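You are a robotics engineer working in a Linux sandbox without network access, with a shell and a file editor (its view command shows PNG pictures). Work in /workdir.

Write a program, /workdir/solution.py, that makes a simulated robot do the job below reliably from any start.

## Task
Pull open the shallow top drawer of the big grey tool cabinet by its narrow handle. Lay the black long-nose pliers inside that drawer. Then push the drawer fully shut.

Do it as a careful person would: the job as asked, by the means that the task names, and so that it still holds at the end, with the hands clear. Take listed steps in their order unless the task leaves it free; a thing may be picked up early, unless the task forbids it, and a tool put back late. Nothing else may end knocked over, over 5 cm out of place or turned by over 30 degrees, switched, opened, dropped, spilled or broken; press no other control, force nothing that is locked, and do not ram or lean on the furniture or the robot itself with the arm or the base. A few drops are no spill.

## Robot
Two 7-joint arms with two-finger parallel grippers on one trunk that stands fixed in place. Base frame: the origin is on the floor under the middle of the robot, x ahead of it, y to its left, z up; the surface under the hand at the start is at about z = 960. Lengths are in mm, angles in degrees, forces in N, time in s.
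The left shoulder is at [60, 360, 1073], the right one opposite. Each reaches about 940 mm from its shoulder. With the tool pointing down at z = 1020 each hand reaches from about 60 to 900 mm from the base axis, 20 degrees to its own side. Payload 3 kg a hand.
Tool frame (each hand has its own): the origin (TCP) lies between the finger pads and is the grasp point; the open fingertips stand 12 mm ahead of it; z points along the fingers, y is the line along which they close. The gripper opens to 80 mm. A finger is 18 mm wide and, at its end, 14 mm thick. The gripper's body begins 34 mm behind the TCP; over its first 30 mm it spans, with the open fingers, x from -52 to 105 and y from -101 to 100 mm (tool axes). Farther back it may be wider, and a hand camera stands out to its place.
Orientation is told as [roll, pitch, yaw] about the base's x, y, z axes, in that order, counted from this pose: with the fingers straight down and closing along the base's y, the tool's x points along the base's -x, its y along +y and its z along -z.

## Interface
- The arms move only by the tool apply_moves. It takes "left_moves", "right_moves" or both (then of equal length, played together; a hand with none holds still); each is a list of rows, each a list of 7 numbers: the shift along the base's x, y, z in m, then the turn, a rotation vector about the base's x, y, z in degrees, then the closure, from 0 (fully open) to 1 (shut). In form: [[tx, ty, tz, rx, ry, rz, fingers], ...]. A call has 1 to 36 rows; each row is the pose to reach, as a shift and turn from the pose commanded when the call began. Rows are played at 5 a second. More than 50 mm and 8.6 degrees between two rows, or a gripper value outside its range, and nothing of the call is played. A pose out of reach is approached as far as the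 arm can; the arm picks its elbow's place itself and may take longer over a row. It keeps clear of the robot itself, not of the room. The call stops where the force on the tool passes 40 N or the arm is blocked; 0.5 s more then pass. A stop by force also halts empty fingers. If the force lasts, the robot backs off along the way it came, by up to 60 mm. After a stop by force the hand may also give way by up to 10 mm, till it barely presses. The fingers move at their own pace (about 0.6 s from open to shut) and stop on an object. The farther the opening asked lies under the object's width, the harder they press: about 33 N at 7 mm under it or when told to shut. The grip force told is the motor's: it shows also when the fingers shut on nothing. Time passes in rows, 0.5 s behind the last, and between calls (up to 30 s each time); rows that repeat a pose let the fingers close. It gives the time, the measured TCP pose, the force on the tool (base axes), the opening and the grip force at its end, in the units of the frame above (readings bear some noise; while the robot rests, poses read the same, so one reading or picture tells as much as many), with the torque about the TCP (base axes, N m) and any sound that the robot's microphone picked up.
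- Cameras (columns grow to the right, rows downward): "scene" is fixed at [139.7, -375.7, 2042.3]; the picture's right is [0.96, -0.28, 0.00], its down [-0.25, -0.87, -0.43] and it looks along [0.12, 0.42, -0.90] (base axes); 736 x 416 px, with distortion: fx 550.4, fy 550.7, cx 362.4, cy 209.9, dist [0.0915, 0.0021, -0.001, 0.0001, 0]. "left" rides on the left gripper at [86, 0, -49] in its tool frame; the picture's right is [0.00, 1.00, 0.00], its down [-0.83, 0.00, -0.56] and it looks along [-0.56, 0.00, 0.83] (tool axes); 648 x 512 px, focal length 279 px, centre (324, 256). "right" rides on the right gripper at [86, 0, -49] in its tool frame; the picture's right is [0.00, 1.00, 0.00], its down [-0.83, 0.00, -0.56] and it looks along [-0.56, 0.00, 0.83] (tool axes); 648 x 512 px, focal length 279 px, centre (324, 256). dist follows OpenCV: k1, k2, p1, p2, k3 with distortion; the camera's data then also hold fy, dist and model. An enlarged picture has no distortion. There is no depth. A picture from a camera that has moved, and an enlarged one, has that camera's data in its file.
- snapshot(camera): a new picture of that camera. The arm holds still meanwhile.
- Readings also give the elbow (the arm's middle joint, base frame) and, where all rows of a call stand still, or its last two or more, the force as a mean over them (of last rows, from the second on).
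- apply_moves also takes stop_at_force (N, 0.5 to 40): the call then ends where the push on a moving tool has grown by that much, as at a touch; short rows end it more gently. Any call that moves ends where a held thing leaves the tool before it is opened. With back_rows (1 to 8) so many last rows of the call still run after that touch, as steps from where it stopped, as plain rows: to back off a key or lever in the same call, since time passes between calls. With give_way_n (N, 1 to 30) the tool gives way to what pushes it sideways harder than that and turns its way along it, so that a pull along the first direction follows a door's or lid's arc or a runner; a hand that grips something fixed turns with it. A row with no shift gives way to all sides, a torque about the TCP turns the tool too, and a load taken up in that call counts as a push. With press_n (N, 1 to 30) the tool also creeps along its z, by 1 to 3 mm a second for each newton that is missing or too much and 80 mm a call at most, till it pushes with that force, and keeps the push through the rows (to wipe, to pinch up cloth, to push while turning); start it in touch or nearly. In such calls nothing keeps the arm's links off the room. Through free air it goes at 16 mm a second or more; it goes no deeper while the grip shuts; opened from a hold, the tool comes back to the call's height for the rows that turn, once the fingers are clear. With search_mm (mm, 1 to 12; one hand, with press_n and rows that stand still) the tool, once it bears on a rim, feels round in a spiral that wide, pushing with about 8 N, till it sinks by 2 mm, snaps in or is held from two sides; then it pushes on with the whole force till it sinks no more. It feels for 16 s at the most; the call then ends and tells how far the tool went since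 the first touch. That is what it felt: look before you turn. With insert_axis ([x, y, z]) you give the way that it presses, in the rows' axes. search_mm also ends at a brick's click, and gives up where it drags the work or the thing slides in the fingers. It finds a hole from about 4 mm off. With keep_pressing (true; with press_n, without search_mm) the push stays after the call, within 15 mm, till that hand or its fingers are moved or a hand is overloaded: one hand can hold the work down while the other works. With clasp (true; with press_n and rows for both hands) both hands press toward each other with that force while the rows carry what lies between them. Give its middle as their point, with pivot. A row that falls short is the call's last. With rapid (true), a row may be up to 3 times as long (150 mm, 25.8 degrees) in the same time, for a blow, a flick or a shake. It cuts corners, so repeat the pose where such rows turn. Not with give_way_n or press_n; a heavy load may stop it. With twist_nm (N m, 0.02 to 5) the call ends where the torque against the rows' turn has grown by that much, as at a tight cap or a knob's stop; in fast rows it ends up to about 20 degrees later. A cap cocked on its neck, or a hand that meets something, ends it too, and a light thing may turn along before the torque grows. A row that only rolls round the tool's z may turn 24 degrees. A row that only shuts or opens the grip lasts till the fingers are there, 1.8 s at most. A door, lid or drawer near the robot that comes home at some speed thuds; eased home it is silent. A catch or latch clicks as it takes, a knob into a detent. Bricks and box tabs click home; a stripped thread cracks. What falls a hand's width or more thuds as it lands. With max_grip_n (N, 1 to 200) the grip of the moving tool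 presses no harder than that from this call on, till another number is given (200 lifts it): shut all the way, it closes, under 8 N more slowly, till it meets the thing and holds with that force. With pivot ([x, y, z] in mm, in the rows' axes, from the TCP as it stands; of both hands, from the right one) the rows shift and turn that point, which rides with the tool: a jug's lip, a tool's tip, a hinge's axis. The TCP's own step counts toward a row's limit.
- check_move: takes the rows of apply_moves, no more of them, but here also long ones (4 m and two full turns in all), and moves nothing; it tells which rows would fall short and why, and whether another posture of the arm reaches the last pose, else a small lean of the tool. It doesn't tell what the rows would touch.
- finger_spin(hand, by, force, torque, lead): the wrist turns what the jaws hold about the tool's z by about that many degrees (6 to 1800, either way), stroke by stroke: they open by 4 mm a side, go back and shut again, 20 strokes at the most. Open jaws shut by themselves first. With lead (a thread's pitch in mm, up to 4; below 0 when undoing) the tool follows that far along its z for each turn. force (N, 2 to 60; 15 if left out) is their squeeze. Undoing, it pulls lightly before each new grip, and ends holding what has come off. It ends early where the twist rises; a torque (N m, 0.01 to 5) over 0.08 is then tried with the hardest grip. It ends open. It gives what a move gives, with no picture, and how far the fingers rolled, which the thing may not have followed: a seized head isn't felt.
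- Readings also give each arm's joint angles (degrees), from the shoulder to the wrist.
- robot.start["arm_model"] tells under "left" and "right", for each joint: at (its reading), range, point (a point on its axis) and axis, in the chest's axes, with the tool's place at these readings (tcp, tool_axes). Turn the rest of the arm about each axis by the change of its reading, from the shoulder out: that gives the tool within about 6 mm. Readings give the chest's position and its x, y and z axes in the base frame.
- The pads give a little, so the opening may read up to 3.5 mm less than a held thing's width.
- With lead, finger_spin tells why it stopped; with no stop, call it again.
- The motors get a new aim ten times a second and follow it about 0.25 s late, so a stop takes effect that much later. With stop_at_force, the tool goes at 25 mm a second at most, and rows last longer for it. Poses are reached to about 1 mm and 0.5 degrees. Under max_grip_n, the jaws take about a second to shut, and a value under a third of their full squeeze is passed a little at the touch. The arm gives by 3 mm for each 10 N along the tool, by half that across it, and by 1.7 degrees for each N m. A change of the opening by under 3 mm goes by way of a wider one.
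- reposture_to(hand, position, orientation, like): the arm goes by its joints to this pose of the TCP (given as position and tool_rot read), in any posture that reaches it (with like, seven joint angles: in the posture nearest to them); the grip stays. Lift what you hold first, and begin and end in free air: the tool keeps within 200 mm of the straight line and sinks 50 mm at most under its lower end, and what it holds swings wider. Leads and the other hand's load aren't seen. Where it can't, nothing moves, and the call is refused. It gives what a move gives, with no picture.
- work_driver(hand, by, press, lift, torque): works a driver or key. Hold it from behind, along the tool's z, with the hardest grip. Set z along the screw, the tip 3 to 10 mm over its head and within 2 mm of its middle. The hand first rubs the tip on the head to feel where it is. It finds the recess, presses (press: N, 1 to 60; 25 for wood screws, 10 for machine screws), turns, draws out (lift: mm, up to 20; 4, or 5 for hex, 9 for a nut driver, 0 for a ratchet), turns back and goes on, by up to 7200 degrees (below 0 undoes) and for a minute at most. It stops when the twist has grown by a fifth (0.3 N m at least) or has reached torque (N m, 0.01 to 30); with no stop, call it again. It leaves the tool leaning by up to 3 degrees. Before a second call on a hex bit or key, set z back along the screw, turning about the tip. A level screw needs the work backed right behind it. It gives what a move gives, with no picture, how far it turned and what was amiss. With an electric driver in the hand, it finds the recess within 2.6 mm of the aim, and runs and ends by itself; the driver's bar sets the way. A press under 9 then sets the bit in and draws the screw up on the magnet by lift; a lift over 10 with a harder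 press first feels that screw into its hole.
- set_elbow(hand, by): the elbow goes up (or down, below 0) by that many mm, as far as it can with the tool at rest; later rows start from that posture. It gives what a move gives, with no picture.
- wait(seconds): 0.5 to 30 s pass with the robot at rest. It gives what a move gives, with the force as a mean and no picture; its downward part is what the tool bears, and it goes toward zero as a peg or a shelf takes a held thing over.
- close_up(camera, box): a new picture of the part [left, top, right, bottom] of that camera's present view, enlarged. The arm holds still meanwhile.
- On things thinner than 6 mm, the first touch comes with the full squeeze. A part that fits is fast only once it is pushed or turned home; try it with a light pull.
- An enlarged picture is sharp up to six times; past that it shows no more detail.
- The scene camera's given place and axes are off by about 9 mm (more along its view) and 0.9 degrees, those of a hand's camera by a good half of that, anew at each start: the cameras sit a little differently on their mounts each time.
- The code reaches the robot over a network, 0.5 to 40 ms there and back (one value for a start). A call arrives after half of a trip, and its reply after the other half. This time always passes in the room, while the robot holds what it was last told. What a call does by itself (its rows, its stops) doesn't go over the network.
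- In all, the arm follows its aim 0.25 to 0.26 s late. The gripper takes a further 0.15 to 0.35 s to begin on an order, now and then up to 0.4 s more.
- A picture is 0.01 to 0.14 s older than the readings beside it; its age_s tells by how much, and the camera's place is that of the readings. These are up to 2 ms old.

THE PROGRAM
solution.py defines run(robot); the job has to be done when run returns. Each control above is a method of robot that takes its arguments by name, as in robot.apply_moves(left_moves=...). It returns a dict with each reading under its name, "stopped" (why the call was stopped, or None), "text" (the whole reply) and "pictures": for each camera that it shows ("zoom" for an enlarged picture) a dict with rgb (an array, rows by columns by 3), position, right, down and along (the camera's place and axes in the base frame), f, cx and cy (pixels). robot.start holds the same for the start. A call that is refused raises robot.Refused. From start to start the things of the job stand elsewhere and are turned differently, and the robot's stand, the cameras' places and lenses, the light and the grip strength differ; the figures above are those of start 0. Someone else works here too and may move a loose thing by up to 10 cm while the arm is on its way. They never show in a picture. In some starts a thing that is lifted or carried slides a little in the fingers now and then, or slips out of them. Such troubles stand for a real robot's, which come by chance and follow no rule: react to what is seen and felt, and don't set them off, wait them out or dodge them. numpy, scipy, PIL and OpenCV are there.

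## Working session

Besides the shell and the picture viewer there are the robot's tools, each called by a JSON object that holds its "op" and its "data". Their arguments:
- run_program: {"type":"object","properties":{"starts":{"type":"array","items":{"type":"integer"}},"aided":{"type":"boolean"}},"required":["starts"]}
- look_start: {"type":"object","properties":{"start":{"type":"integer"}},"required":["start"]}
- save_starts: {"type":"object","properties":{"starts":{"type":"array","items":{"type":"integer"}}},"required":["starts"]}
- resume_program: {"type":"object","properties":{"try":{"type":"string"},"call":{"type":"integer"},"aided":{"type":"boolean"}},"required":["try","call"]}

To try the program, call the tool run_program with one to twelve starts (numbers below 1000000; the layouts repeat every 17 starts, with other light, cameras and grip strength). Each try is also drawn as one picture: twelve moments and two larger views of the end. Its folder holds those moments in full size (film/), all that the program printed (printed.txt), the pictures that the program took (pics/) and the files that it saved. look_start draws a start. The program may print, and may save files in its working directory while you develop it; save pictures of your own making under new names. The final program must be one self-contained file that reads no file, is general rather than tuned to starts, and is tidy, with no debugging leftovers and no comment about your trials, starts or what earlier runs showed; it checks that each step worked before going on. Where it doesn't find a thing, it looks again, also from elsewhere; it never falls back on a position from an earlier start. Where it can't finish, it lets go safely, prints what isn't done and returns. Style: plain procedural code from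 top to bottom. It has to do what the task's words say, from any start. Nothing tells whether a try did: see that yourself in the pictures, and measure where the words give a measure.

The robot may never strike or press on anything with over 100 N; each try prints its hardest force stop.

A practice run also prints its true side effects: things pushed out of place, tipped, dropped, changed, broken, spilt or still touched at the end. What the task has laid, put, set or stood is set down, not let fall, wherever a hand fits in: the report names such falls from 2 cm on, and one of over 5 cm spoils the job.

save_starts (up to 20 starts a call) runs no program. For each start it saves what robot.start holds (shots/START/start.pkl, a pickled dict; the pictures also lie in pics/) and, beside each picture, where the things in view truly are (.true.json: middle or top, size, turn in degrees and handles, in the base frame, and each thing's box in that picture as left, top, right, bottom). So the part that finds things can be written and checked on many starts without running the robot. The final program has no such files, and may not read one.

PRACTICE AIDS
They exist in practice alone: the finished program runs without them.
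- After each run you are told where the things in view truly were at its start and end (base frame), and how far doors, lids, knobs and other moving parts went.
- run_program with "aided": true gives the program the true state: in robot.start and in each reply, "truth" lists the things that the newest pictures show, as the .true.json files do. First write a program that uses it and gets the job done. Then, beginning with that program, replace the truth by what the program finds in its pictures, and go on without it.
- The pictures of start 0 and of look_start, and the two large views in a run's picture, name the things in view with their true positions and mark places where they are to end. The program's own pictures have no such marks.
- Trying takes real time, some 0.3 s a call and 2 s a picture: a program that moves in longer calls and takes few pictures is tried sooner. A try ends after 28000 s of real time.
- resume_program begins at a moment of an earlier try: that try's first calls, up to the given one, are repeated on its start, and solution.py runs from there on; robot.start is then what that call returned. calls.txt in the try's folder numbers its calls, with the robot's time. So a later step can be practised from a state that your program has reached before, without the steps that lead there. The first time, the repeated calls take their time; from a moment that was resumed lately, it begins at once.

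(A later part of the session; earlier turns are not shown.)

```bash
cd /workdir && cat src/d_job.py src/z_dev.py; cat ev.sh lg.sh; ls
```

```text
# ---------------------------------------------------------------- moving and looking

def pose(bot, hand):
    position, angles = np.array(bot["now"][hand + "_position"]), np.array(bot["now"][hand + "_tool_rot"])
    angles[2] = unwrap_yaw(hand, position, angles[2])
    return position, angles


def finger_gap(bot, hand):
    return bot["now"][hand + "_finger_gap"]


def play(bot, hand, rows, **options):
    """Plays rows of shift (mm) and turn with the present closure; tells why they stopped, if they did."""
    rows = [[*(float(v) / 1000 for v in shift), *map(float, turn), bot["closure"][hand]] for shift, turn in rows]
    bot["now"] = bot["robot"].apply_moves(**{hand + "_moves": rows}, **options)
    return bot["now"]["stopped"]


def set_fingers(bot, hand, gap, rows=1):
    bot["closure"][hand] = float(np.clip(1 - gap / FULL_GAP, 0, 1))
    play(bot, hand, [(np.zeros(3), np.zeros(3))] * rows)


def slide(bot, hand, shift, step, **options):
    """Shifts the tool from where it is told to be, by `step` a row."""
    count = max(1, int(np.ceil(np.linalg.norm(shift) / step)))
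    for done in range(0, count, 36):
        rows = [(np.multiply(shift, (k + 1) / count), np.zeros(3)) for k in range(min(36, count - done))]
        if play(bot, hand, rows, **options):
            return True
    return False


def rows_from(path):
    first, axes = path[0][0], tool_axes(path[0][1])
    return [(position - first, Rotation.from_matrix(tool_axes(angles) @ axes.T).as_rotvec(degrees=True))
            for position, angles in path[1:]]


def move(bot, hand, *poses, step=40.0):
    """Moves through the poses in free air; tells whether the last one was reached."""
    path = path_poses(pose(bot, hand), poses, step)
    for first in range(0, len(path) - 1, 21):
        part = path[first:first + 22]
        stopped = play(bot, hand, rows_from(part))
        position, angles = pose(bot, hand)
        if stopped or np.linalg.norm(position - part[-1][0]) > 8 or np.abs(wrap(angles - part[-1][1])).max() > 5:
            return False
    return True


def travel(bot, hand, *poses, step=40.0):
    if not move(bot, hand, *poses, step=step):
        raise RuntimeError(f"the {hand} hand did not get to {np.round(poses[-1][0])}")


def rise(bot, hand, z=HIGH_Z):
    position = pose(bot, hand)[0]
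    if position[2] < z - 5:
        slide(bot, hand, [0, 0, z - position[2]], 30.0)


def swing(bot, hand, position, angles):
    """Goes up, and then over everything toward this pose, never quite stretching the arm."""
    rise(bot, hand)
    path = path_poses(pose(bot, hand), [(within_reach(hand, position, angles), angles)], 38.0)[1:]
    return move(bot, hand, *[(within_reach(hand, *step), step[1]) for step in path], step=44.0)


def rest(bot, hand):
    """Takes the hand up and out of the other's way, with its elbow above the arm."""
    place = np.array([400.0, 360.0 * SIDE[hand], 1350.0])
    position, angles = pose(bot, hand)
    if np.linalg.norm(position - place) > 20 or np.abs(angles).max() > 30:
        swing(bot, hand, place, np.zeros(3))
    straighten_arm(bot, hand)


def straighten_arm(bot, hand):
    """High in free air, brings an arm whose elbow has swung aside back to its upright posture."""
    if abs(bot["now"][hand + "_joint angles"][2]) > 45:
        position, angles = pose(bot, hand)
        try:
            bot["now"] = bot["robot"].reposture_to(hand=hand, position=position.tolist(), orientation=wrap(angles).tolist(),
                                                   like=bot["robot"].start[hand + "_joint angles"])
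        except bot["robot"].Refused:
            bot["now"] = bot["robot"].set_elbow(hand=hand, by=150)


def look(bot, hand):
    picture = bot["robot"].snapshot(camera=hand)["pictures"][hand]
    state = (*pose(bot, hand), finger_gap(bot, hand))
    if hand not in bot["camera"]:
        bot["camera"][hand] = camera_error(picture, *state)[0]
    return make_view(picture, bot["camera"][hand], *state)


def look_from(bot, hand, position, pitch=0.0, yaw=0.0):
    bot["closure"][hand] = 0.0
    swing(bot, hand, np.array(position, float), np.array([0.0, pitch, yaw]))
    return look(bot, hand)


def nearest_hand(bot, point):
    return min(SIDE, key=lambda hand: np.linalg.norm(point - SHOULDER[hand]) + np.linalg.norm(point - pose(bot, hand)[0]) / 2)


# ---------------------------------------------------------------- the cabinet and its drawer

def survey(bot):
    """Finds the cabinet, and roughly the pliers. The pitch sets the pads against the light wall."""
    views = []
    for x, left_y, right_y in ((400, 50, -360), (330, 300, -100), (520, 150, -360)):
        spots = {"left": [x, left_y, 1350], "right": [x, right_y, 1350]}
        order = sorted(SIDE, key=lambda hand: -SIDE[hand] * (spots[hand][1] - pose(bot, hand)[0][1]))
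        views += [look_from(bot, hand, spots[hand], -15.0) for hand in order]
        cabinet = find_cabinet(views)
        if cabinet is not None:
            pliers = max((search_mat(view, cabinet) for view in views), key=lambda found: found["score"])
            return cabinet, pliers["origin"] if pliers["score"] > 0.45 else to_base(cabinet, [260, 0, MAT_Z])
    raise RuntimeError("the tool cabinet was not found")


def handle_approach(cabinet):
    """The hand for the handle, its place along the handle and its level pose, fingers closing upright.

    The arm comes across from its own side, which leaves its wrist room in front of the trunk.
    """
    hand = "left" if cabinet["origin"][1] < 0 else "right"
    wanted = to_local(cabinet, [cabinet["origin"][0], -120 * SIDE[hand], 0])[1]
    y = float(np.clip(wanted, 35 - HANDLE_HALF, HANDLE_HALF - 35))
    slant = float(np.clip((y - wanted) / 4, -22, 22))
    tip = 12 * np.cos(np.radians(slant)) + 9 * abs(np.sin(np.radians(slant)))
    return {"hand": hand, "y": y, "tip": tip, "angles": np.array([90 * SIDE[hand], 0, cabinet["yaw"] + slant - 90 * SIDE[hand]])}


def handle_way(cabinet, grip, opening):
    """Poses from high above the drawer down to just in front of its handle."""
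    y, inward = grip["y"], 30 * SIDE[grip["hand"]]
    spots = [(-95, y + inward, 1130), (min(-opening - 25, -70), y, 1060), (-opening - 36, y, 1000), (-opening - 36, y, HANDLE_Z)]
    return [(to_base(cabinet, spot), grip["angles"]) for spot in spots]


def go_to_handle(bot, cabinet, grip, opening):
    hand = grip["hand"]
    rest(bot, other_hand(hand))
    swing(bot, hand, *turning_pose(cabinet, hand))
    straighten_arm(bot, hand)
    bot["closure"][hand] = 1.0
    travel(bot, hand, *handle_way(cabinet, grip, opening))


def leave_handle(bot, cabinet, grip, opening):
    hand = grip["hand"]
    travel(bot, hand, *handle_way(cabinet, grip, opening)[::-1], turning_pose(cabinet, hand))
    straighten_arm(bot, hand)


def turning_pose(cabinet, hand):
    return np.array([cabinet["origin"][0] - 40, 50 * SIDE[hand], 1250.0]), np.zeros(3)


def other_hand(hand):
    return "right" if hand == "left" else "left"


def handle_x(bot, cabinet, grip):
    """Where the handle's face is in the cabinet's frame, if the fingertips are on it."""
    return to_local(cabinet, pose(bot, grip["hand"])[0])[0] + grip["tip"]


def touch_handle(bot, cabinet, grip, limit):
    """Feels forward with shut fingers; tells where the handle's face is."""
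    distance = limit - handle_x(bot, cabinet, grip)
    if not slide(bot, grip["hand"], cabinet["axes"][:, 0] * distance, 2.0, stop_at_force=3):
        raise RuntimeError("the drawer's handle was not felt where it was seen")
    return handle_x(bot, cabinet, grip)


def open_drawer(bot, cabinet, grip):
    """Pinches the handle and pulls; tells how far the drawer is open. Sets the cabinet's frame by touch."""
    hand, inward = grip["hand"], cabinet["axes"][:, 0]
    go_to_handle(bot, cabinet, grip, 0.0)
    cabinet["origin"] = cabinet["origin"] + inward * touch_handle(bot, cabinet, grip, 16.0)
    wanted, opening = min(290.0, cabinet["origin"][0] - 180.0), 0.0
    for _ in range(4):
        slide(bot, hand, -10 * inward, 10.0)
        set_fingers(bot, hand, 62)
        target = to_base(cabinet, [3 - opening, grip["y"], HANDLE_Z])
        slide(bot, hand, target - pose(bot, hand)[0], 5.0, stop_at_force=8)
        set_fingers(bot, hand, 0, 3)
        start = to_local(cabinet, pose(bot, hand)[0])[0]
        if abs(finger_gap(bot, hand) - LIP_HEIGHT) < 5 and not slide(bot, hand, -20 * inward, 4.0, give_way_n=6):
            slide(bot, hand, (opening + 20 - wanted) * inward, 14.0, give_way_n=6)
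        held = abs(finger_gap(bot, hand) - LIP_HEIGHT) < 5
        opening += start - to_local(cabinet, pose(bot, hand)[0])[0]
        set_fingers(bot, hand, 62)
        slide(bot, hand, -36 * inward, 18.0)
        if held and opening > wanted - 25:
            leave_handle(bot, cabinet, grip, opening)
            return opening
        set_fingers(bot, hand, 0)
        opening = -touch_handle(bot, cabinet, grip, 16.0)
    slide(bot, hand, -30 * inward, 15.0)
    raise RuntimeError("the drawer would not come open")


def shut_drawer(bot, cabinet, grip, opening):
    """Pushes the handle home with shut fingers, and feels again whether it stays there."""
    hand, inward = grip["hand"], cabinet["axes"][:, 0]
    go_to_handle(bot, cabinet, grip, opening)
    opening = -touch_handle(bot, cabinet, grip, 16.0)
    for force in (20, 28, 35):
        if opening > 45:
            slide(bot, hand, 12 * inward, 4.0)
            slide(bot, hand, (opening - 12 - 30) * inward, 12.0)
        slide(bot, hand, (12 - handle_x(bot, cabinet, grip)) * inward, 2.0, stop_at_force=force)
        slide(bot, hand, -14 * inward, 7.0)
        opening = -touch_handle(bot, cabinet, grip, 16.0)
        if opening < 1.5:
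            break
    slide(bot, hand, -20 * inward, 10.0)
    leave_handle(bot, cabinet, grip, max(opening, 0.0))
    if opening >= 1.5:
        raise RuntimeError(f"the drawer stays {opening:.0f} mm open")


# ---------------------------------------------------------------- the pliers

def search_mat(view, cabinet):
    return search_pliers(view, cabinet, (MAT_FRONT, MAT_BACK), (-MAT_HALF, MAT_HALF), MAT_Z + PLIERS_MIDDLE)


def search_drawer(view, cabinet, opening):
    return search_pliers(view, cabinet, (INSIDE_X - opening, FACE_X + 60), (-INSIDE_HALF, INSIDE_HALF), FLOOR_Z + PLIERS_MIDDLE)


def look_into_drawer(bot, hand, cabinet, opening, y):
    return look_from(bot, hand, to_base(cabinet, [INSIDE_X + 170 - opening, np.clip(y, -200, 200), 1150]), 10.0)


def find_pliers(bot, cabinet, opening, hint):
    """Looks at the drawer and the mat, first around the hint. Gives the pliers, the looking hand and its views."""
    for spot in [hint] + [to_base(cabinet, [x, y, MAT_Z]) for x, y in ((200, 220), (330, 60), (200, -150))]:
        hand = nearest_hand(bot, spot)
        rest(bot, other_hand(hand))
        x, y, _ = to_local(cabinet, spot)
        inside = look_into_drawer(bot, hand, cabinet, opening, y - 110 * SIDE[hand] if x > 0 else y)
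        far = within_reach(hand, to_base(cabinet, [max(x, 150) + 90, y + 20 * SIDE[hand], 1190]), np.zeros(3))
        views = [look_from(bot, hand, place) for place in (far - [180, 90 * SIDE[hand], 0], far)]
        sightings = [search_mat(view, cabinet) for view in views] + [search_drawer(inside, cabinet, opening)]
        pliers = max(sightings, key=lambda found: found["score"])
        if pliers["score"] > PLIERS_SEEN:
            return pliers, hand, [inside] + views
    raise RuntimeError("the pliers were not found")


def in_the_way(views, cabinet, opening, pliers):
    return np.vstack([cabinet_points(cabinet, opening), standing_on_mat(views, cabinet, pliers),
                      lying_in_drawer(views[0], cabinet, opening, pliers)])


def choose_pinch(bot, hand, views, pliers, cabinet, opening, barred):
    """A pinch that lifts the pliers or else drags them, and the obstacles. Where room is short, it looks from behind too."""
    hands = [side for side in (hand, other_hand(hand)) if abs(to_local(cabinet, SHOULDER[side])[1]) < 700]
    obstacles = in_the_way(views, cabinet, opening, pliers)
    options = lifting_pinches(pliers, hands, np.vstack([obstacles, *barred]), cabinet)
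    if not options and pliers["origin"][2] > WALL_Z:
        spot = to_base(cabinet, [300, to_local(cabinet, pliers["origin"])[1] - 60, 1170])
        obstacles = in_the_way(views + [look_from(bot, hand, spot, 15.0, -160.0 * SIDE[hand])], cabinet, opening, pliers)
        options = lifting_pinches(pliers, hands, np.vstack([obstacles, *barred]), cabinet)
    return options[0] if options else plan_drag(pliers, hands, np.vstack([obstacles, *barred]), cabinet, opening), obstacles


def search_near(view, pliers):
    return search_pliers(view, pliers, (-24, 24), (-24, 24), 0.0, range(-24, 16, 3))


def feel_down(bot, hand, z):
    """Lowers the tool gently to a touch, at most to 6 mm under z; tells how far above z it touched, or None."""
    for lowest, step in ((z + 12, 5.0), (z - 6, 2.0)):
        drop = pose(bot, hand)[0][2] - lowest
        if drop > 0 and slide(bot, hand, [0, 0, -drop], step, stop_at_force=3):
            return pose(bot, hand)[0][2] - z
    return None


def still_there(bot, hand, pliers):
    """The pliers as the hand sees them now, or None if they are not about where they were."""
    seen = search_near(look(bot, hand), pliers)
    moved = np.linalg.norm(seen["origin"] - pliers["origin"]) > 18 or abs(wrap(seen["yaw"] - pliers["yaw"])) > 6
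    return None if moved or seen["score"] < PLIERS_SEEN else seen


def take_pliers(bot, pinch, pliers):
    """Goes over the pliers, looks again and pinches them. Gives their pose as pinched, or None."""
    hand, angles, spot = pinch["hand"], pinch["angles"], pinch["how"][0]
    rest(bot, other_hand(hand))
    bot["closure"][hand] = 0.0
    if not (swing(bot, hand, np.append(pinch["position"][:2], HIGH_Z), angles)
            and move(bot, hand, (pinch["position"] + [0, 0, 75], angles))):
        return None
    pliers = still_there(bot, hand, pliers)
    if pliers is None:
        return None
    position, angles = pinch_pose(pliers, hand, *pinch["how"])
    bot["closure"][hand] = 1 - pinch["gap"] / FULL_GAP
    if not move(bot, hand, (position + [0, 0, 45], angles), step=8.0):
        return None
    slide(bot, hand, np.append((position - pose(bot, hand)[0])[:2], -10.0), 10.0)
    touch = feel_down(bot, hand, position[2])
    if touch is None or abs(touch) > 3.5 or still_there(bot, hand, pliers) is None:
        return None
    set_fingers(bot, hand, 0, 3)
    if abs(finger_gap(bot, hand) - spot[2]) > (9 if "drag" in pinch else 4.5):
        set_fingers(bot, hand, pinch["gap"])
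        return None
    bot["holding"] = hand
    return pliers


def holds(bot, hand):
    return finger_gap(bot, hand) > 3 and "left the tool" not in bot["now"]["text"]


def let_go(bot, hand):
    set_fingers(bot, hand, min(finger_gap(bot, hand) + 14, FULL_GAP))
    bot["holding"] = None
    slide(bot, hand, [0, 0, 30], 10.0)


def lay_in_drawer(bot, hand, pliers, cabinet, opening, obstacles):
    """Carries the pinched pliers to a free place in the drawer; tells whether they were set down there."""
    start, angles = pose(bot, hand)
    gap, tried, touches = finger_gap(bot, hand) + 14, [], []
    for _ in range(3):
        laying = plan_laying(hand, start, angles, gap, pliers, cabinet, opening, obstacles, tried)
        if laying is None:
            break
        goal, turned = laying
        if tried:
            way = [(np.append(tried[-1][:2], goal[2] + 50), pose(bot, hand)[1]), (goal + [0, 0, 50], turned)]
        else:
            way = plan_carry(hand, start, angles, pliers, laying, cabinet, obstacles)
        corners = [way[0], *way, way[-1]]
        arrived = move(bot, hand, *corners, (goal + [0, 0, 42], turned), step=32.0)
        if holds(bot, hand) and not arrived:
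            raise RuntimeError("the pliers did not get over their place in the drawer")
        touch = feel_down(bot, hand, goal[2]) if holds(bot, hand) else None
        if not holds(bot, hand):
            return False
        # A touch as high as at another place means that the pliers hang low, not that a tool lies under them.
        if touch is not None and (touch < 8 or any(abs(touch - other) < 2 and touch < 16 for other in touches)):
            let_go(bot, hand)
            return True
        tried.append(goal)
        touches += [] if touch is None else [touch]
    raise RuntimeError("no free place for the pliers was found in the drawer")


def drag_pliers(bot, pinch, pliers):
    position, angles = pose(bot, pinch["hand"])
    move(bot, pinch["hand"], *drag_poses(pliers, {"position": position + [0, 0, 1.5], "angles": angles}, *pinch["drag"]))
    let_go(bot, pinch["hand"])


def stow_pliers(bot, cabinet, opening, hint):
    """Fetches the pliers from wherever they are until they are seen lying in the drawer."""
    barred, tries_inside = [], 0
    for _ in range(20):
        pliers, hand, views = find_pliers(bot, cabinet, opening, hint)
        if np.linalg.norm(pliers["origin"] - hint) > 15:
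            barred = []
        hint, inside = pliers["origin"], pliers["origin"][2] < WALL_Z
        tries_inside += inside
        pinch, obstacles = choose_pinch(bot, hand, views, pliers, cabinet, opening, barred)
        if inside and (pinch is None or tries_inside > 4):
            print("The pliers lie in the drawer as they slipped in; the hand could not lay them anew.")
            return
        if pinch is None and not barred:
            raise RuntimeError("the hand has no room to take the pliers")
        pliers = pinch and take_pliers(bot, pinch, pliers)
        if pliers is None:
            barred = barred + [finger_places(pinch)] if pinch else []
        elif "drag" in pinch:
            drag_pliers(bot, pinch, pliers)
            hint, barred = hint + pinch["drag"][0], []
        else:
            hand = pinch["hand"]
            laid = lay_in_drawer(bot, hand, pliers, cabinet, opening, obstacles)
            hint, barred, bot["holding"] = pose(bot, hand)[0], [], None
            if not laid:
                print("The pliers slipped out of the fingers; looking for them.")
                continue
            view = look_into_drawer(bot, hand, cabinet, opening, to_local(cabinet, hint)[1])
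            if search_drawer(view, cabinet, opening)["score"] > PLIERS_SEEN:
                return
    raise RuntimeError("the pliers could not be brought into the drawer")


def stand_down(bot):
    """Sets down what is held, opens the hands and takes them up and away."""
    hand = bot["holding"]
    if hand is not None and holds(bot, hand) and feel_down(bot, hand, FLOOR_Z + 12) is not None:
        let_go(bot, hand)
    for hand in SIDE:
        position, angles = pose(bot, hand)
        if abs(angles[0]) > 45 and position[2] < RIM_Z:
            set_fingers(bot, hand, 62)
            slide(bot, hand, -30 * tool_axes(angles)[:, 2], 15.0)
        rest(bot, hand)


def run(robot):
    bot = {"robot": robot, "now": robot.start, "closure": {"left": 0.0, "right": 0.0}, "camera": {}, "holding": None}
    to_do = ["open the top drawer", "lay the pliers in it", "shut the drawer"]
    try:
        cabinet, hint = survey(bot)
        grip = handle_approach(cabinet)
        opening = open_drawer(bot, cabinet, grip)
        to_do.pop(0)
        stow_pliers(bot, cabinet, opening, hint)
        to_do.pop(0)
        shut_drawer(bot, cabinet, grip, opening)
        print("Done: the pliers lie in the top drawer and it is shut.")
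    except (RuntimeError, robot.Refused) as trouble:
        print(f"Stopped because {trouble}. Not done: {', '.join(to_do)}.")
        try:
            stand_down(bot)
        except robot.Refused as refusal:
            print(f"The hands could not be taken clear: {refusal}")


import pickle as _pk
_log = open("log.txt", "w")
np.set_printoptions(suppress=True, precision=1, linewidth=200)
_depth = [0]
def _fmt(v):
        if "robot" in v: return "bot"
        if "rgb" in v: return "view"
        return "{" + ", ".join(f"{k}:{_fmt(x)}" for k, x in v.items() if k != "axes") + "}"
    if isinstance(v, np.ndarray): return str(v) if v.size < 8 else f"arr{v.shape}"
    if isinstance(v, (list, tuple)): return "[" + ", ".join(_fmt(x) for x in v[:3 if v and isinstance(v[0], dict) else 5]) + "]"
    if isinstance(v, float): return f"{v:.2f}"
    return str(v)
def _trace(name, dump=False):
    f = globals()[name]
    def g(*a, **k):
        _depth[0] += 1
        try: r = f(*a, **k)
        finally: _depth[0] -= 1
        if not (name == "lifting_pinches" and len(a) > 4):
            print("  " * _depth[0] + f"*{name} -> {_fmt(r)}", file=_log, flush=True)
        if dump:
            _n[0] += 1
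            strip = lambda v: {k: x for k, x in v.items() if k != "grey"} if isinstance(v, dict) else [strip(x) for x in v] if isinstance(v, list) else v
            _pk.dump(([strip(x) for x in a], r), open(f"{_n[0]:02d}_{name}.pkl", "wb"))
        return r
    globals()[name] = g
_n = [0]
for _x in ("camera_error", "search_mat", "search_drawer", "search_near", "lifting_pinches", "plan_drag", "plan_laying", "plan_carry",
           "touch_handle", "open_drawer", "feel_down", "take_pliers", "lay_in_drawer", "find_pliers"):
    _trace(_x)
for _x in ("find_cabinet", "standing_on_mat", "lying_in_drawer"):
    _trace(_x, True)
_play = play
def play(bot, hand, rows, **o):
    r = _play(bot, hand, rows, **o); n = bot["now"]
    extra = [l for l in n["text"].split("\n") if not l.startswith(("left_", "right_", "chest", "time", "left joints", "right joints"))]
    print(f"      {n['time']} {hand[0]} n{len(rows)} {n[hand+'_position']} {n[hand+'_tool_rot']} F{n[hand+'_wrist_force']} g{n[hand+'_finger_gap']} q{np.round(n[hand+'_joint angles']).astype(int)} {[e[:150] for e in extra] or ''}", file=_log, flush=True)
    return r
_look = look
def look(bot, hand):
    rb = bot["robot"]
    class W:
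        def snapshot(s, camera):
            r = rb.snapshot(camera=camera)
            t = {x["name"]: x for x in r.get("truth", [])}
            if "long-nose pliers" in t:
                p = t["long-nose pliers"]; h = t.get("pliers handle", {})
                print(f"  #truth {p['centre']} yaw {p['yaw']} tilt {p['tilt']} pivot {h.get('pivot')} open {h.get('now')}", file=_log)
            return r
    return _look(dict(bot, robot=W()), hand)
#!/bin/bash
# ev.sh run: the pliers phase in brief
./lg.sh $1 400 | sed -n '/open_drawer/,/touch_handle/p' | grep -e '\*' -e 'held thing' -e truth -e 'reach' -e 'stops so far' -e blocked -e 'would meet' | grep -v -e plan_carry -e 'lifting_pinches -> \[\]' | awk '/#truth/{if($0==l)next; l=$0} {print}' | sed -e 's/, {cost.*//' -e 's/origin://' -e 's/, arr.*//' -e 's/, \[view.*//' -e 's/  */ /g' -e 's/position:\[[^]]*\], //' | cut -c1-${2:-170}
#!/bin/bash
# lg.sh run [from-pattern]: condensed log
grep -v -e 'search_mat' -e 'search_drawer' -e 'standing_on' -e 'lying_in' -e crossing runs/$1/log.txt | sed -e 's/ q\[[^]]*\]//' -e 's/the force on the tool changed by as much as was asked.*/TOUCH/' -e 's/; the commanded pose.*//' | cut -c1-${2:-170}
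__pycache__
build.sh
dv.py
ed.py
ev.sh
exp_grip.py
head.py
kin.py
lg.sh
lib.py
mont.py
pics
runs
shots
solution.py
src
start0
t1.py
t2.py
t2b.py
t3.py
t4.py
t5.py
t6.py
t7.py
t8.py
v1.png
```

{"op": "run_program", "data": {"starts": [2,3,4,5,6,7], "aided": true}}

```text
start 2: the program ran to its end; ended at 185 s after 92 calls; force stops 0; side effects: none; picture: runs/017_start2/film.png
truly, at the start (base frame, mm): top tool cabinet drawer middle [751.0, -480.0, 872.0], slid to 0.0 (shut 0.0, open 375.0); long-nose pliers middle [916.0, -246.0, 966.0], turned 170.0 degrees; hand brush middle [710.0, -588.0, 999.0], turned -90.0 degrees
truly, at the end (base frame, mm): top tool cabinet drawer middle [751.0, -480.0, 872.0], slid to -0.0 (shut 0.0, open 375.0); long-nose pliers middle [781.0, -379.0, 858.0], turned -179.0 degrees
truly, parts that move: top tool cabinet drawer slides from 0 (shut) to 375 (open) mm: 0 at the start, 0 to 288.2 on the way, -0 at the end; parts scale tare button slides from 0 (shut) to 2 (open) mm: -0 at the start, -0 to -0 on the way, -0 at the end; second tool cabinet drawer slides from 0 (shut) to 375 (open) mm: 0 at the start, 0 to 0 on the way, 0 at the end; pliers handle turns from 0 (shut) to 30 (open) degrees: -0 at the start, -0 to -0 on the way, -0 at the end; third tool cabinet drawer slides from 0 (shut) to 375 (open) mm: 0 at the start, 0 to 0 on the way, 0 at the end; fourth tool cabinet drawer slides from 0 (shut) to 375 (open) mm: 0 at the start, 0 to 0 on the way, 0 at the end; top right small parts cabinet drawer slides from 0 (shut) to 117 (open) mm: 0 at the start, 0 to 0 on the way, 0 at the end; light switch rocker turns from -7 (shut) to 7 (open) degrees: 7 at the start, 7 to 7 on the way,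 7 at the end
Done: the pliers lie in the top drawer and it is shut.

start 3: the program ran to its end; ended at 170 s after 78 calls; force stops 0; side effects: none; picture: runs/017_start3/film.png
truly, at the start (base frame, mm): top tool cabinet drawer middle [701.0, -130.0, 872.0], slid to 0.0 (shut 0.0, open 375.0); long-nose pliers middle [820.0, 166.0, 966.0], turned 9.0 degrees; hand brush middle [660.0, -65.0, 999.0], turned -90.0 degrees; pliers handle middle [808.0, 187.0, 966.0], turned to 0.3 degrees (shut 0.0, open 30.0); dustpan middle [860.0, -115.0, 992.0], turned -90.0 degrees; pinion gear middle [906.0, 387.0, 912.0], turned 83.0 degrees; pinion gear middle [903.0, 412.0, 912.0], turned -9.0 degrees; pinion gear middle [933.0, 383.0, 912.0], turned -37.0 degrees; pinion gear middle [908.0, 443.0, 912.0], turned 115.0 degrees; second tool cabinet drawer middle [701.0, -130.0, 779.0], slid to 0.0 (shut 0.0, open 375.0); pinion gear middle [937.0, 413.0, 912.0], turned -113.0 degrees; top right small parts cabinet drawer middle [950.0, 413.0, 925.0], slid to 0.0 (shut 0.0, open 117.0)
truly, at the end (base frame, mm): top tool cabinet drawer middle [701.0, -130.0, 872.0], slid to -0.0 (shut 0.0, open 375.0); long-nose pliers middle [740.0, -27.0, 858.0], turned 179.0 degrees; hand brush middle [660.0, -65.0, 999.0], turned -90.0 degrees
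truly, parts that move: top tool cabinet drawer slides from 0 (shut) to 375 (open) mm: 0 at the start, 0 to 287.9 on the way, -0 at the end; pliers handle turns from 0 (shut) to 30 (open) degrees: 0.3 at the start, -0 to 0.7 on the way, -0 at the end; second tool cabinet drawer slides from 0 (shut) to 375 (open) mm: 0 at the start, 0 to 0 on the way, 0 at the end; top right small parts cabinet drawer slides from 0 (shut) to 117 (open) mm: 0 at the start, 0 to 0 on the way, 0 at the end; third tool cabinet drawer slides from 0 (shut) to 375 (open) mm: 0 at the start, 0 to 0 on the way, 0 at the end; fourth tool cabinet drawer slides from 0 (shut) to 375 (open) mm: 0 at the start, 0 to 0 on the way, 0 at the end
Done: the pliers lie in the top drawer and it is shut.

start 4: the program ran to its end; ended at 286 s after 151 calls; force stops 0; side effects: pliers black was dropped, not set down; long-nose pliers was let fall 8 cm into its place; picture: runs/017_start4/film.png
truly, at the start (base frame, mm): top tool cabinet drawer middle [751.0, -80.0, 872.0], slid to 0.0 (shut 0.0, open 375.0); long-nose pliers middle [950.0, 165.0, 966.0], turned -169.0 degrees; hand brush middle [710.0, -173.0, 999.0], turned -90.0 degrees; dustpan middle [910.0, -223.0, 992.0], turned -90.0 degrees; second tool cabinet drawer middle [751.0, -80.0, 779.0], slid to 0.0 (shut 0.0, open 375.0)
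truly, at the end (base frame, mm): top tool cabinet drawer middle [751.0, -80.0, 872.0], slid to -0.0 (shut 0.0, open 375.0); long-nose pliers middle [779.0, 7.0, 858.0], turned -180.0 degrees; hand brush middle [710.0, -173.0, 999.0], turned -90.0 degrees
truly, parts that move: top tool cabinet drawer slides from 0 (shut) to 375 (open) mm: 0 at the start, 0 to 287.8 on the way, -0 at the end; second tool cabinet drawer slides from 0 (shut) to 375 (open) mm: 0 at the start, 0 to 0 on the way, 0 at the end; third tool cabinet drawer slides from 0 (shut) to 375 (open) mm: 0 at the start, 0 to 0 on the way, 0 at the end; fourth tool cabinet drawer slides from 0 (shut) to 375 (open) mm: 0 at the start, 0 to 0 on the way, 0 at the end; pliers handle turns from 0 (shut) to 30 (open) degrees: -0 at the start, -0 to 12.6 on the way, -0 at the end; top right small parts cabinet drawer slides from 0 (shut) to 117 (open) mm: 0 at the start, 0 to 0 on the way, 0 at the end; middle right small parts cabinet drawer slides from 0 (shut) to 117 (open) mm: 0 at the start, 0 to 0 on the way, 0 at the end; bottom right small parts cabinet drawer slides from 0 (shut) to 117 (open) mm: 0 at the start, 0 to 0 on the way, 0 at the end
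The pliers slipped out of the fingers; looking for them.
Done: the pliers lie in the top drawer and it is shut.

start 5: the program ran to its end; ended at 251 s after 136 calls; force stops 0; side effects: none; picture: runs/017_start5/film.png
truly, at the start (base frame, mm): top tool cabinet drawer middle [701.0, -180.0, 872.0], slid to 0.0 (shut 0.0, open 375.0); long-nose pliers middle [706.0, 113.0, 966.0], turned 174.0 degrees; pliers handle middle [713.0, 90.0, 966.0], turned to -0.0 degrees (shut 0.0, open 30.0); hand brush middle [660.0, -88.0, 999.0], turned -90.0 degrees; dustpan middle [860.0, -138.0, 992.0], turned -90.0 degrees; second tool cabinet drawer middle [701.0, -180.0, 779.0], slid to 0.0 (shut 0.0, open 375.0)
truly, at the end (base frame, mm): top tool cabinet drawer middle [414.0, -180.0, 872.0], slid to 287.7 (shut 0.0, open 375.0); long-nose pliers middle [874.0, 87.0, 966.0], turned 129.0 degrees; top tool cabinet drawer inside top [503.0, -180.0, 852.0], turned -90.0 degrees
truly, parts that move: top tool cabinet drawer slides from 0 (shut) to 375 (open) mm: 0 at the start, 0 to 287.7 on the way, 287.7 at the end; pliers handle turns from 0 (shut) to 30 (open) degrees: -0 at the start, -0 to 0.5 on the way, 0.5 at the end; second tool cabinet drawer slides from 0 (shut) to 375 (open) mm: 0 at the start, 0 to 0 on the way, 0 at the end; third tool cabinet drawer slides from 0 (shut) to 375 (open) mm: 0 at the start, 0 to 0 on the way, 0 at the end; fourth tool cabinet drawer slides from 0 (shut) to 375 (open) mm: 0 at the start, 0 to 0 on the way, 0 at the end; light switch rocker turns from -7 (shut) to 7 (open) degrees: 7 at the start, 7 to 7 on the way, 7 at the end; top right small parts cabinet drawer slides from 0 (shut) to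 117 (open) mm: 0 at the start, 0 to 0 on the way, 0 at the end; parts scale tare button slides from 0 (shut) to 2 (open) mm: -0 at the start, -0 to -0 on the way, -0 at the end
The pliers slipped out of the fingers; looking for them.
Stopped because the hand has no room to take the pliers. Not done: lay the pliers in it, shut the drawer.

start 6: the program ran to its end; ended at 129 s after 55 calls; force stops 0; side effects: none; picture: runs/017_start6/film.png
truly, at the start (base frame, mm): top tool cabinet drawer middle [751.0, -180.0, 872.0], slid to 0.0 (shut 0.0, open 375.0); long-nose pliers middle [744.0, -6.0, 966.0], turned -173.0 degrees; hand brush middle [710.0, -244.0, 999.0], turned -90.0 degrees; pliers handle middle [756.0, -27.0, 966.0], turned to -0.0 degrees (shut 0.0, open 30.0); parts scale tare button middle [624.0, 345.0, 759.0], slid to -0.0 (shut 0.0, open 2.0); dustpan middle [910.0, -294.0, 992.0], turned -90.0 degrees
truly, at the end (base frame, mm): top tool cabinet drawer middle [751.0, -180.0, 872.0], slid to -0.0 (shut 0.0, open 375.0); long-nose pliers middle [786.0, -90.0, 858.0], turned 178.0 degrees; hand brush middle [710.0, -244.0, 999.0], turned -90.0 degrees
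truly, parts that move: top tool cabinet drawer slides from 0 (shut) to 375 (open) mm: 0 at the start, 0 to 289.5 on the way, -0 at the end; pliers handle turns from 0 (shut) to 30 (open) degrees: -0 at the start, -0 to -0 on the way, -0 at the end; parts scale tare button slides from 0 (shut) to 2 (open) mm: -0 at the start, -0 to -0 on the way, -0 at the end; second tool cabinet drawer slides from 0 (shut) to 375 (open) mm: 0 at the start, 0 to 0 on the way, 0 at the end; third tool cabinet drawer slides from 0 (shut) to 375 (open) mm: 0 at the start, 0 to 0 on the way, 0 at the end; fourth tool cabinet drawer slides from 0 (shut) to 375 (open) mm: 0 at the start, 0 to 0 on the way, 0 at the end
Done: the pliers lie in the top drawer and it is shut.

start 7: the program ran to its end; ended at 238 s after 122 calls; force stops 0; side effects: none; picture: runs/017_start7/film.png
truly, at the start (base frame, mm): top tool cabinet drawer middle [701.0, -180.0, 872.0], slid to 0.0 (shut 0.0, open 375.0); long-nose pliers middle [804.0, 106.0, 966.0], turned 14.0 degrees; hand brush middle [660.0, -80.0, 999.0], turned -90.0 degrees; pliers handle middle [789.0, 125.0, 966.0], turned to -0.0 degrees (shut 0.0, open 30.0); dustpan middle [860.0, -130.0, 992.0], turned -90.0 degrees; second tool cabinet drawer middle [701.0, -180.0, 779.0], slid to 0.0 (shut 0.0, open 375.0)
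truly, at the end (base frame, mm): top tool cabinet drawer middle [701.0, -180.0, 872.0], slid to -0.0 (shut 0.0, open 375.0); long-nose pliers middle [733.0, -85.0, 858.0], turned 180.0 degrees; hand brush middle [660.0, -80.0, 999.0], turned -90.0 degrees
truly, parts that move: top tool cabinet drawer slides from 0 (shut) to 375 (open) mm: 0 at the start, 0 to 287.9 on the way, -0 at the end; pliers handle turns from 0 (shut) to 30 (open) degrees: -0 at the start, -0 to 0.8 on the way, -0 at the end; second tool cabinet drawer slides from 0 (shut) to 375 (open) mm: 0 at the start, 0 to 0 on the way, 0 at the end; third tool cabinet drawer slides from 0 (shut) to 375 (open) mm: 0 at the start, 0 to 0 on the way, 0 at the end; fourth tool cabinet drawer slides from 0 (shut) to 375 (open) mm: 0 at the start, 0 to 0 on the way, 0 at the end; light switch rocker turns from -7 (shut) to 7 (open) degrees: 7 at the start, 7 to 7 on the way, 7 at the end; top right small parts cabinet drawer slides from 0 (shut) to 117 (open) mm: 0 at the start, 0 to 0 on the way, 0 at the end; middle right small parts cabinet drawer slides from 0 (shut) to 117 (open) mm: 0 at the start, 0 to 0 on the way, 0 at the end
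Done: the pliers lie in the top drawer and it is shut.
```

```bash
cd /workdir && ./ev.sh 017_start4; echo ------; ./ev.sh 017_start5
```

```text
*open_drawer -> 287.30
 #truth [950.0, 165.0, 966.0] yaw -169.0 tilt 0 pivot None open None
 #truth [950.0, 165.0, 966.0] yaw -169.0 tilt 0 pivot [915.0, 149.0, 960.0] open -0.0
*find_pliers -> [{[917.5 146.1 966.5], yaw:-168.74, spread:0.17, score:0.74}, left
*plan_drag -> {cost:1.81, hand:left, how:[[26, 0, 20, 0.20], 0, 35, 0], gap:46, angles:[ 0. 35. -168.7], drag:[[-165. 30. 0.], 0]}
 *search_near -> {[917. 148.2 966.5], yaw:-168.88, spread:0.44, score:0.86}
 *feel_down -> 9.71
*take_pliers -> None
 #truth [924.0, 208.0, 966.0] yaw -162.0 tilt 0 pivot None open None
 #truth [924.0, 208.0, 966.0] yaw -162.0 tilt 0 pivot [892.0, 188.0, 960.0] open 12.5
*find_pliers -> [{[892.8 186.1 966.5], yaw:-167.43, spread:13.32, score:0.74}, left
*plan_drag -> {cost:1.18, hand:left, how:[[26, 0, 20, 0.20], 180, -18, 0], gap:46, angles:[ 0. -18. 12.6], drag:[[-60. -15. 0.], 0]}
 *search_near -> {[893.8 187.3 966.5], yaw:-167.71, spread:13.24, score:0.77}
 *feel_down -> 0.21
 *search_near -> {[898.7 189.5 966.5], yaw:-167.66, spread:15.30, score:0.60}
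*take_pliers -> None
 #truth [964.0, 211.0, 966.0] yaw -168.0 tilt 0 pivot None open None
 #truth [964.0, 211.0, 966.0] yaw -168.0 tilt 0 pivot [929.0, 195.0, 960.0] open -0.0
*find_pliers -> [{[930.5 193.1 966.5], yaw:-167.57, spread:0.19, score:0.71}, left
*plan_drag -> {cost:2.20, hand:left, how:[[26, 0, 20, 0.20], 0, 35, 0], gap:46, angles:[ 0. 35. -167.6], drag:[[-180. -15. 0.], 0]}
 *search_near -> {[931.2 193.9 966.5], yaw:-167.61, spread:0.04, score:0.86}
 *feel_down -> 0.21
 *search_near -> {[931.1 193.8 966.5], yaw:-167.54, spread:0.78, score:0.88}
*take_pliers -> {[931.2 193.9 966.5], yaw:-167.61, spread:0.04, score:0.86}
 #truth [782.0, 194.0, 966.0] yaw -167.0 tilt 0 pivot [747.0, 177.0, 960.0] open -0.0
*find_pliers -> [{[747.7 175. 966.5], yaw:-167.57, spread:0.00, score:0.84}, left
*lifting_pinches -> [{cost:0.03, hand:left, how:[[-38, 0, 50, 0.00], 180, 0, 0], gap:76, angles:[ 0. 0. 12.4]}
 *search_near -> {[747.9 176.1 966.5], yaw:-167.54, spread:0.00, score:0.82}
 *feel_down -> 0.50
 *search_near -> {[749.1 177.2 966.5], yaw:-167.45, spread:0.47, score:0.84}
*take_pliers -> {[747.9 176.1 966.5], yaw:-167.54, spread:0.00, score:0.82}
 *plan_laying -> [[499.7 7.7 864.8], [0. 0. 0.2]]
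 184.5 l n18 [501.2, 9.7, 997.6] [0.1, -0.4, 0.1] F[0.1, -1.1, -1.1] g0.0 ['stopped in row 17 (left hand): the held thing left the tool
*lay_in_drawer -> False
 #truth [450.0, -19.0, 858.0] yaw -179.0 tilt 0 pivot [413.0, -29.0, 853.0] open -0.0
*find_pliers -> [{[410.4 -30.3 858.5], yaw:-176.86, spread:0.00, score:0.57}, left
*plan_drag -> {cost:2.18, hand:left, how:[[-88, -22.50, 13, 0.60], 180, 0, 0], gap:31, angles:[0. 0. 3.1], drag:[[45. 30. 0.], 0]}
 *search_near -> {[412. -29.2 858.5], yaw:-179.17, spread:0.00, score:0.75}
 *feel_down -> 0.50
 *search_near -> {[412.5 -28.6 858.5], yaw:-179.65, spread:1.22, score:0.76}
*take_pliers -> {[412. -29.2 858.5], yaw:-179.17, spread:0.00, score:0.75}
 #truth [496.0, 12.0, 858.0] yaw -180.0 tilt 0 pivot [458.0, 2.0, 853.0] open 0.0
*find_pliers -> [{[455.6 0. 858.5], yaw:-179.51, spread:1.43, score:0.54}, left
*lifting_pinches -> [{cost:1.94, hand:left, how:[[-38, 0, 50, 0.00], 180, 0, 0], gap:68, angles:[0. 0. 0.5]}
 *search_near -> {[458.7 1.8 858.5], yaw:-179.56, spread:0.15, score:0.80}
 *feel_down -> 0.50
 *search_near -> {[460.6 2.3 858.5], yaw:-179.56, spread:1.38, score:0.74}
*take_pliers -> {[458.7 1.8 858.5], yaw:-179.56, spread:0.15, score:0.80}
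 *plan_laying -> [[487.7 -2.4 864.5], [0. 0.1 0.2]]
 *feel_down -> 0.20
*lay_in_drawer -> True
 #truth [490.0, 7.0, 858.0] yaw -180.0 tilt 0 pivot [452.0, -2.0, 853.0] open -0.0
*touch_handle -> -287.52
------
*open_drawer -> 288.00
 #truth [706.0, 113.0, 966.0] yaw 174.0 tilt 0 pivot [668.0, 108.0, 960.0] open -0.0
*find_pliers -> [{[668.3 107.7 966.5], yaw:173.96, spread:0.00, score:0.82}, left
*plan_drag -> {cost:3.90, hand:left, how:[[26, 0, 20, 0.20], 0, 35, 0], gap:32, angles:[ 0. 35. -186.], drag:[[ 0. -15. 0.], 0]}
 *search_near -> {[668.8 108.1 966.5], yaw:173.98, spread:0.78, score:0.83}
 *feel_down -> 0.31
 *search_near -> {[669.9 108.8 966.5], yaw:174.00, spread:0.58, score:0.82}
*take_pliers -> None
 #truth [835.0, 91.0, 966.0] yaw 159.0 tilt 0 pivot [797.0, 96.0, 960.0] open 0.0
*find_pliers -> [{[798.3 95. 966.5], yaw:159.39, spread:0.26, score:0.76}, left
*lifting_pinches -> [{cost:1.99, hand:left, how:[[-38, 0, 50, 0.00], 0, 20, 0], gap:76, angles:[ 0. 20. -200.6]}
 *search_near -> {[795.6 97.7 966.5], yaw:159.60, spread:0.77, score:0.75}
 *feel_down -> 0.25
 *search_near -> {[794.4 98.3 966.5], yaw:159.64, spread:0.00, score:0.72}
 113.0 l n3 [833.8, 86.4, 985.0] [0.5, 20.5, 160.0] F[0.0, -0.5, -0.6] g0.2 ['stopped in row 3 (left hand): the held thing left the tool
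*take_pliers -> None
 #truth [854.0, 80.0, 966.0] yaw 156.0 tilt 0 pivot [816.0, 87.0, 960.0] open -0.0
*find_pliers -> [{[818.6 82.7 966.5], yaw:155.60, spread:0.00, score:0.76}, left
*plan_drag -> {cost:2.29, hand:left, how:[[0, 0, 23, 0.00], 0, 26, 0], gap:49, angles:[ 0. 26. -204.4], drag:[[-15. 15. 0.], 0]}
 *search_near -> {[817.4 88.4 966.5], yaw:156.13, spread:0.00, score:0.83}
 *feel_down -> 0.37
 *search_near -> {[815.8 88.1 966.5], yaw:156.03, spread:0.00, score:0.79}
*take_pliers -> {[817.4 88.4 966.5], yaw:156.13, spread:0.00, score:0.83}
 #truth [846.0, 92.0, 966.0] yaw 156.0 tilt 0 pivot [808.0, 99.0, 960.0] open -0.0
*find_pliers -> [{[808.2 98.5 966.5], yaw:155.72, spread:0.00, score:0.75}, left
*lifting_pinches -> [{cost:2.56, hand:left, how:[[-38, 0, 50, 0.00], 0, 20, 0], gap:76, angles:[ 0. 20. -204.3]}
 *search_near -> {[807.2 100.5 966.5], yaw:155.80, spread:0.73, score:0.75}
 *feel_down -> 0.25
 *search_near -> {[805.1 101.4 966.5], yaw:155.90, spread:0.27, score:0.74}
*take_pliers -> {[807.2 100.5 966.5], yaw:155.80, spread:0.73, score:0.75}
 *plan_laying -> [[443.8 -88.4 867.7], [ 0. 8. -180.2]]
 186.6 l n21 [843.0, 85.3, 1014.2] [0.0, 20.2, 155.8] F[-0.3, 0.6, 2.1] g0.0 ['stopped in row 3 (left hand): the held thing left the tool
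*lay_in_drawer -> False
 #truth [854.0, 88.0, 966.0] yaw 150.0 tilt 0 pivot [817.0, 99.0, 960.0] open -0.0
*find_pliers -> [{[818.4 97.5 966.5], yaw:149.26, spread:0.00, score:0.75}, left
*lifting_pinches -> [{cost:3.43, hand:left, how:[[-34, 0, 48, 0.50], 0, 20, 0], gap:74, angles:[ 0. 20. -210.7]}]
 *search_near -> {[815.6 100.2 966.5], yaw:149.67, spread:1.22, score:0.74}
 *feel_down -> 0.05
 *search_near -> {[815.8 101.1 966.5], yaw:149.75, spread:0.00, score:0.73}
 219.6 l n3 [845.0, 82.5, 984.0] [0.2, 20.4, 149.8] F[-0.2, 0.5, 2.3] g0.0 ['stopped in row 3 (left hand): the held thing left the tool
*take_pliers -> None
 #truth [874.0, 87.0, 966.0] yaw 129.0 tilt 0 pivot [843.0, 111.0, 960.0] open 0.5
*find_pliers -> [{[846.9 108.7 966.5], yaw:128.07, spread:1.08, score:0.76}, left
*plan_drag -> None
```

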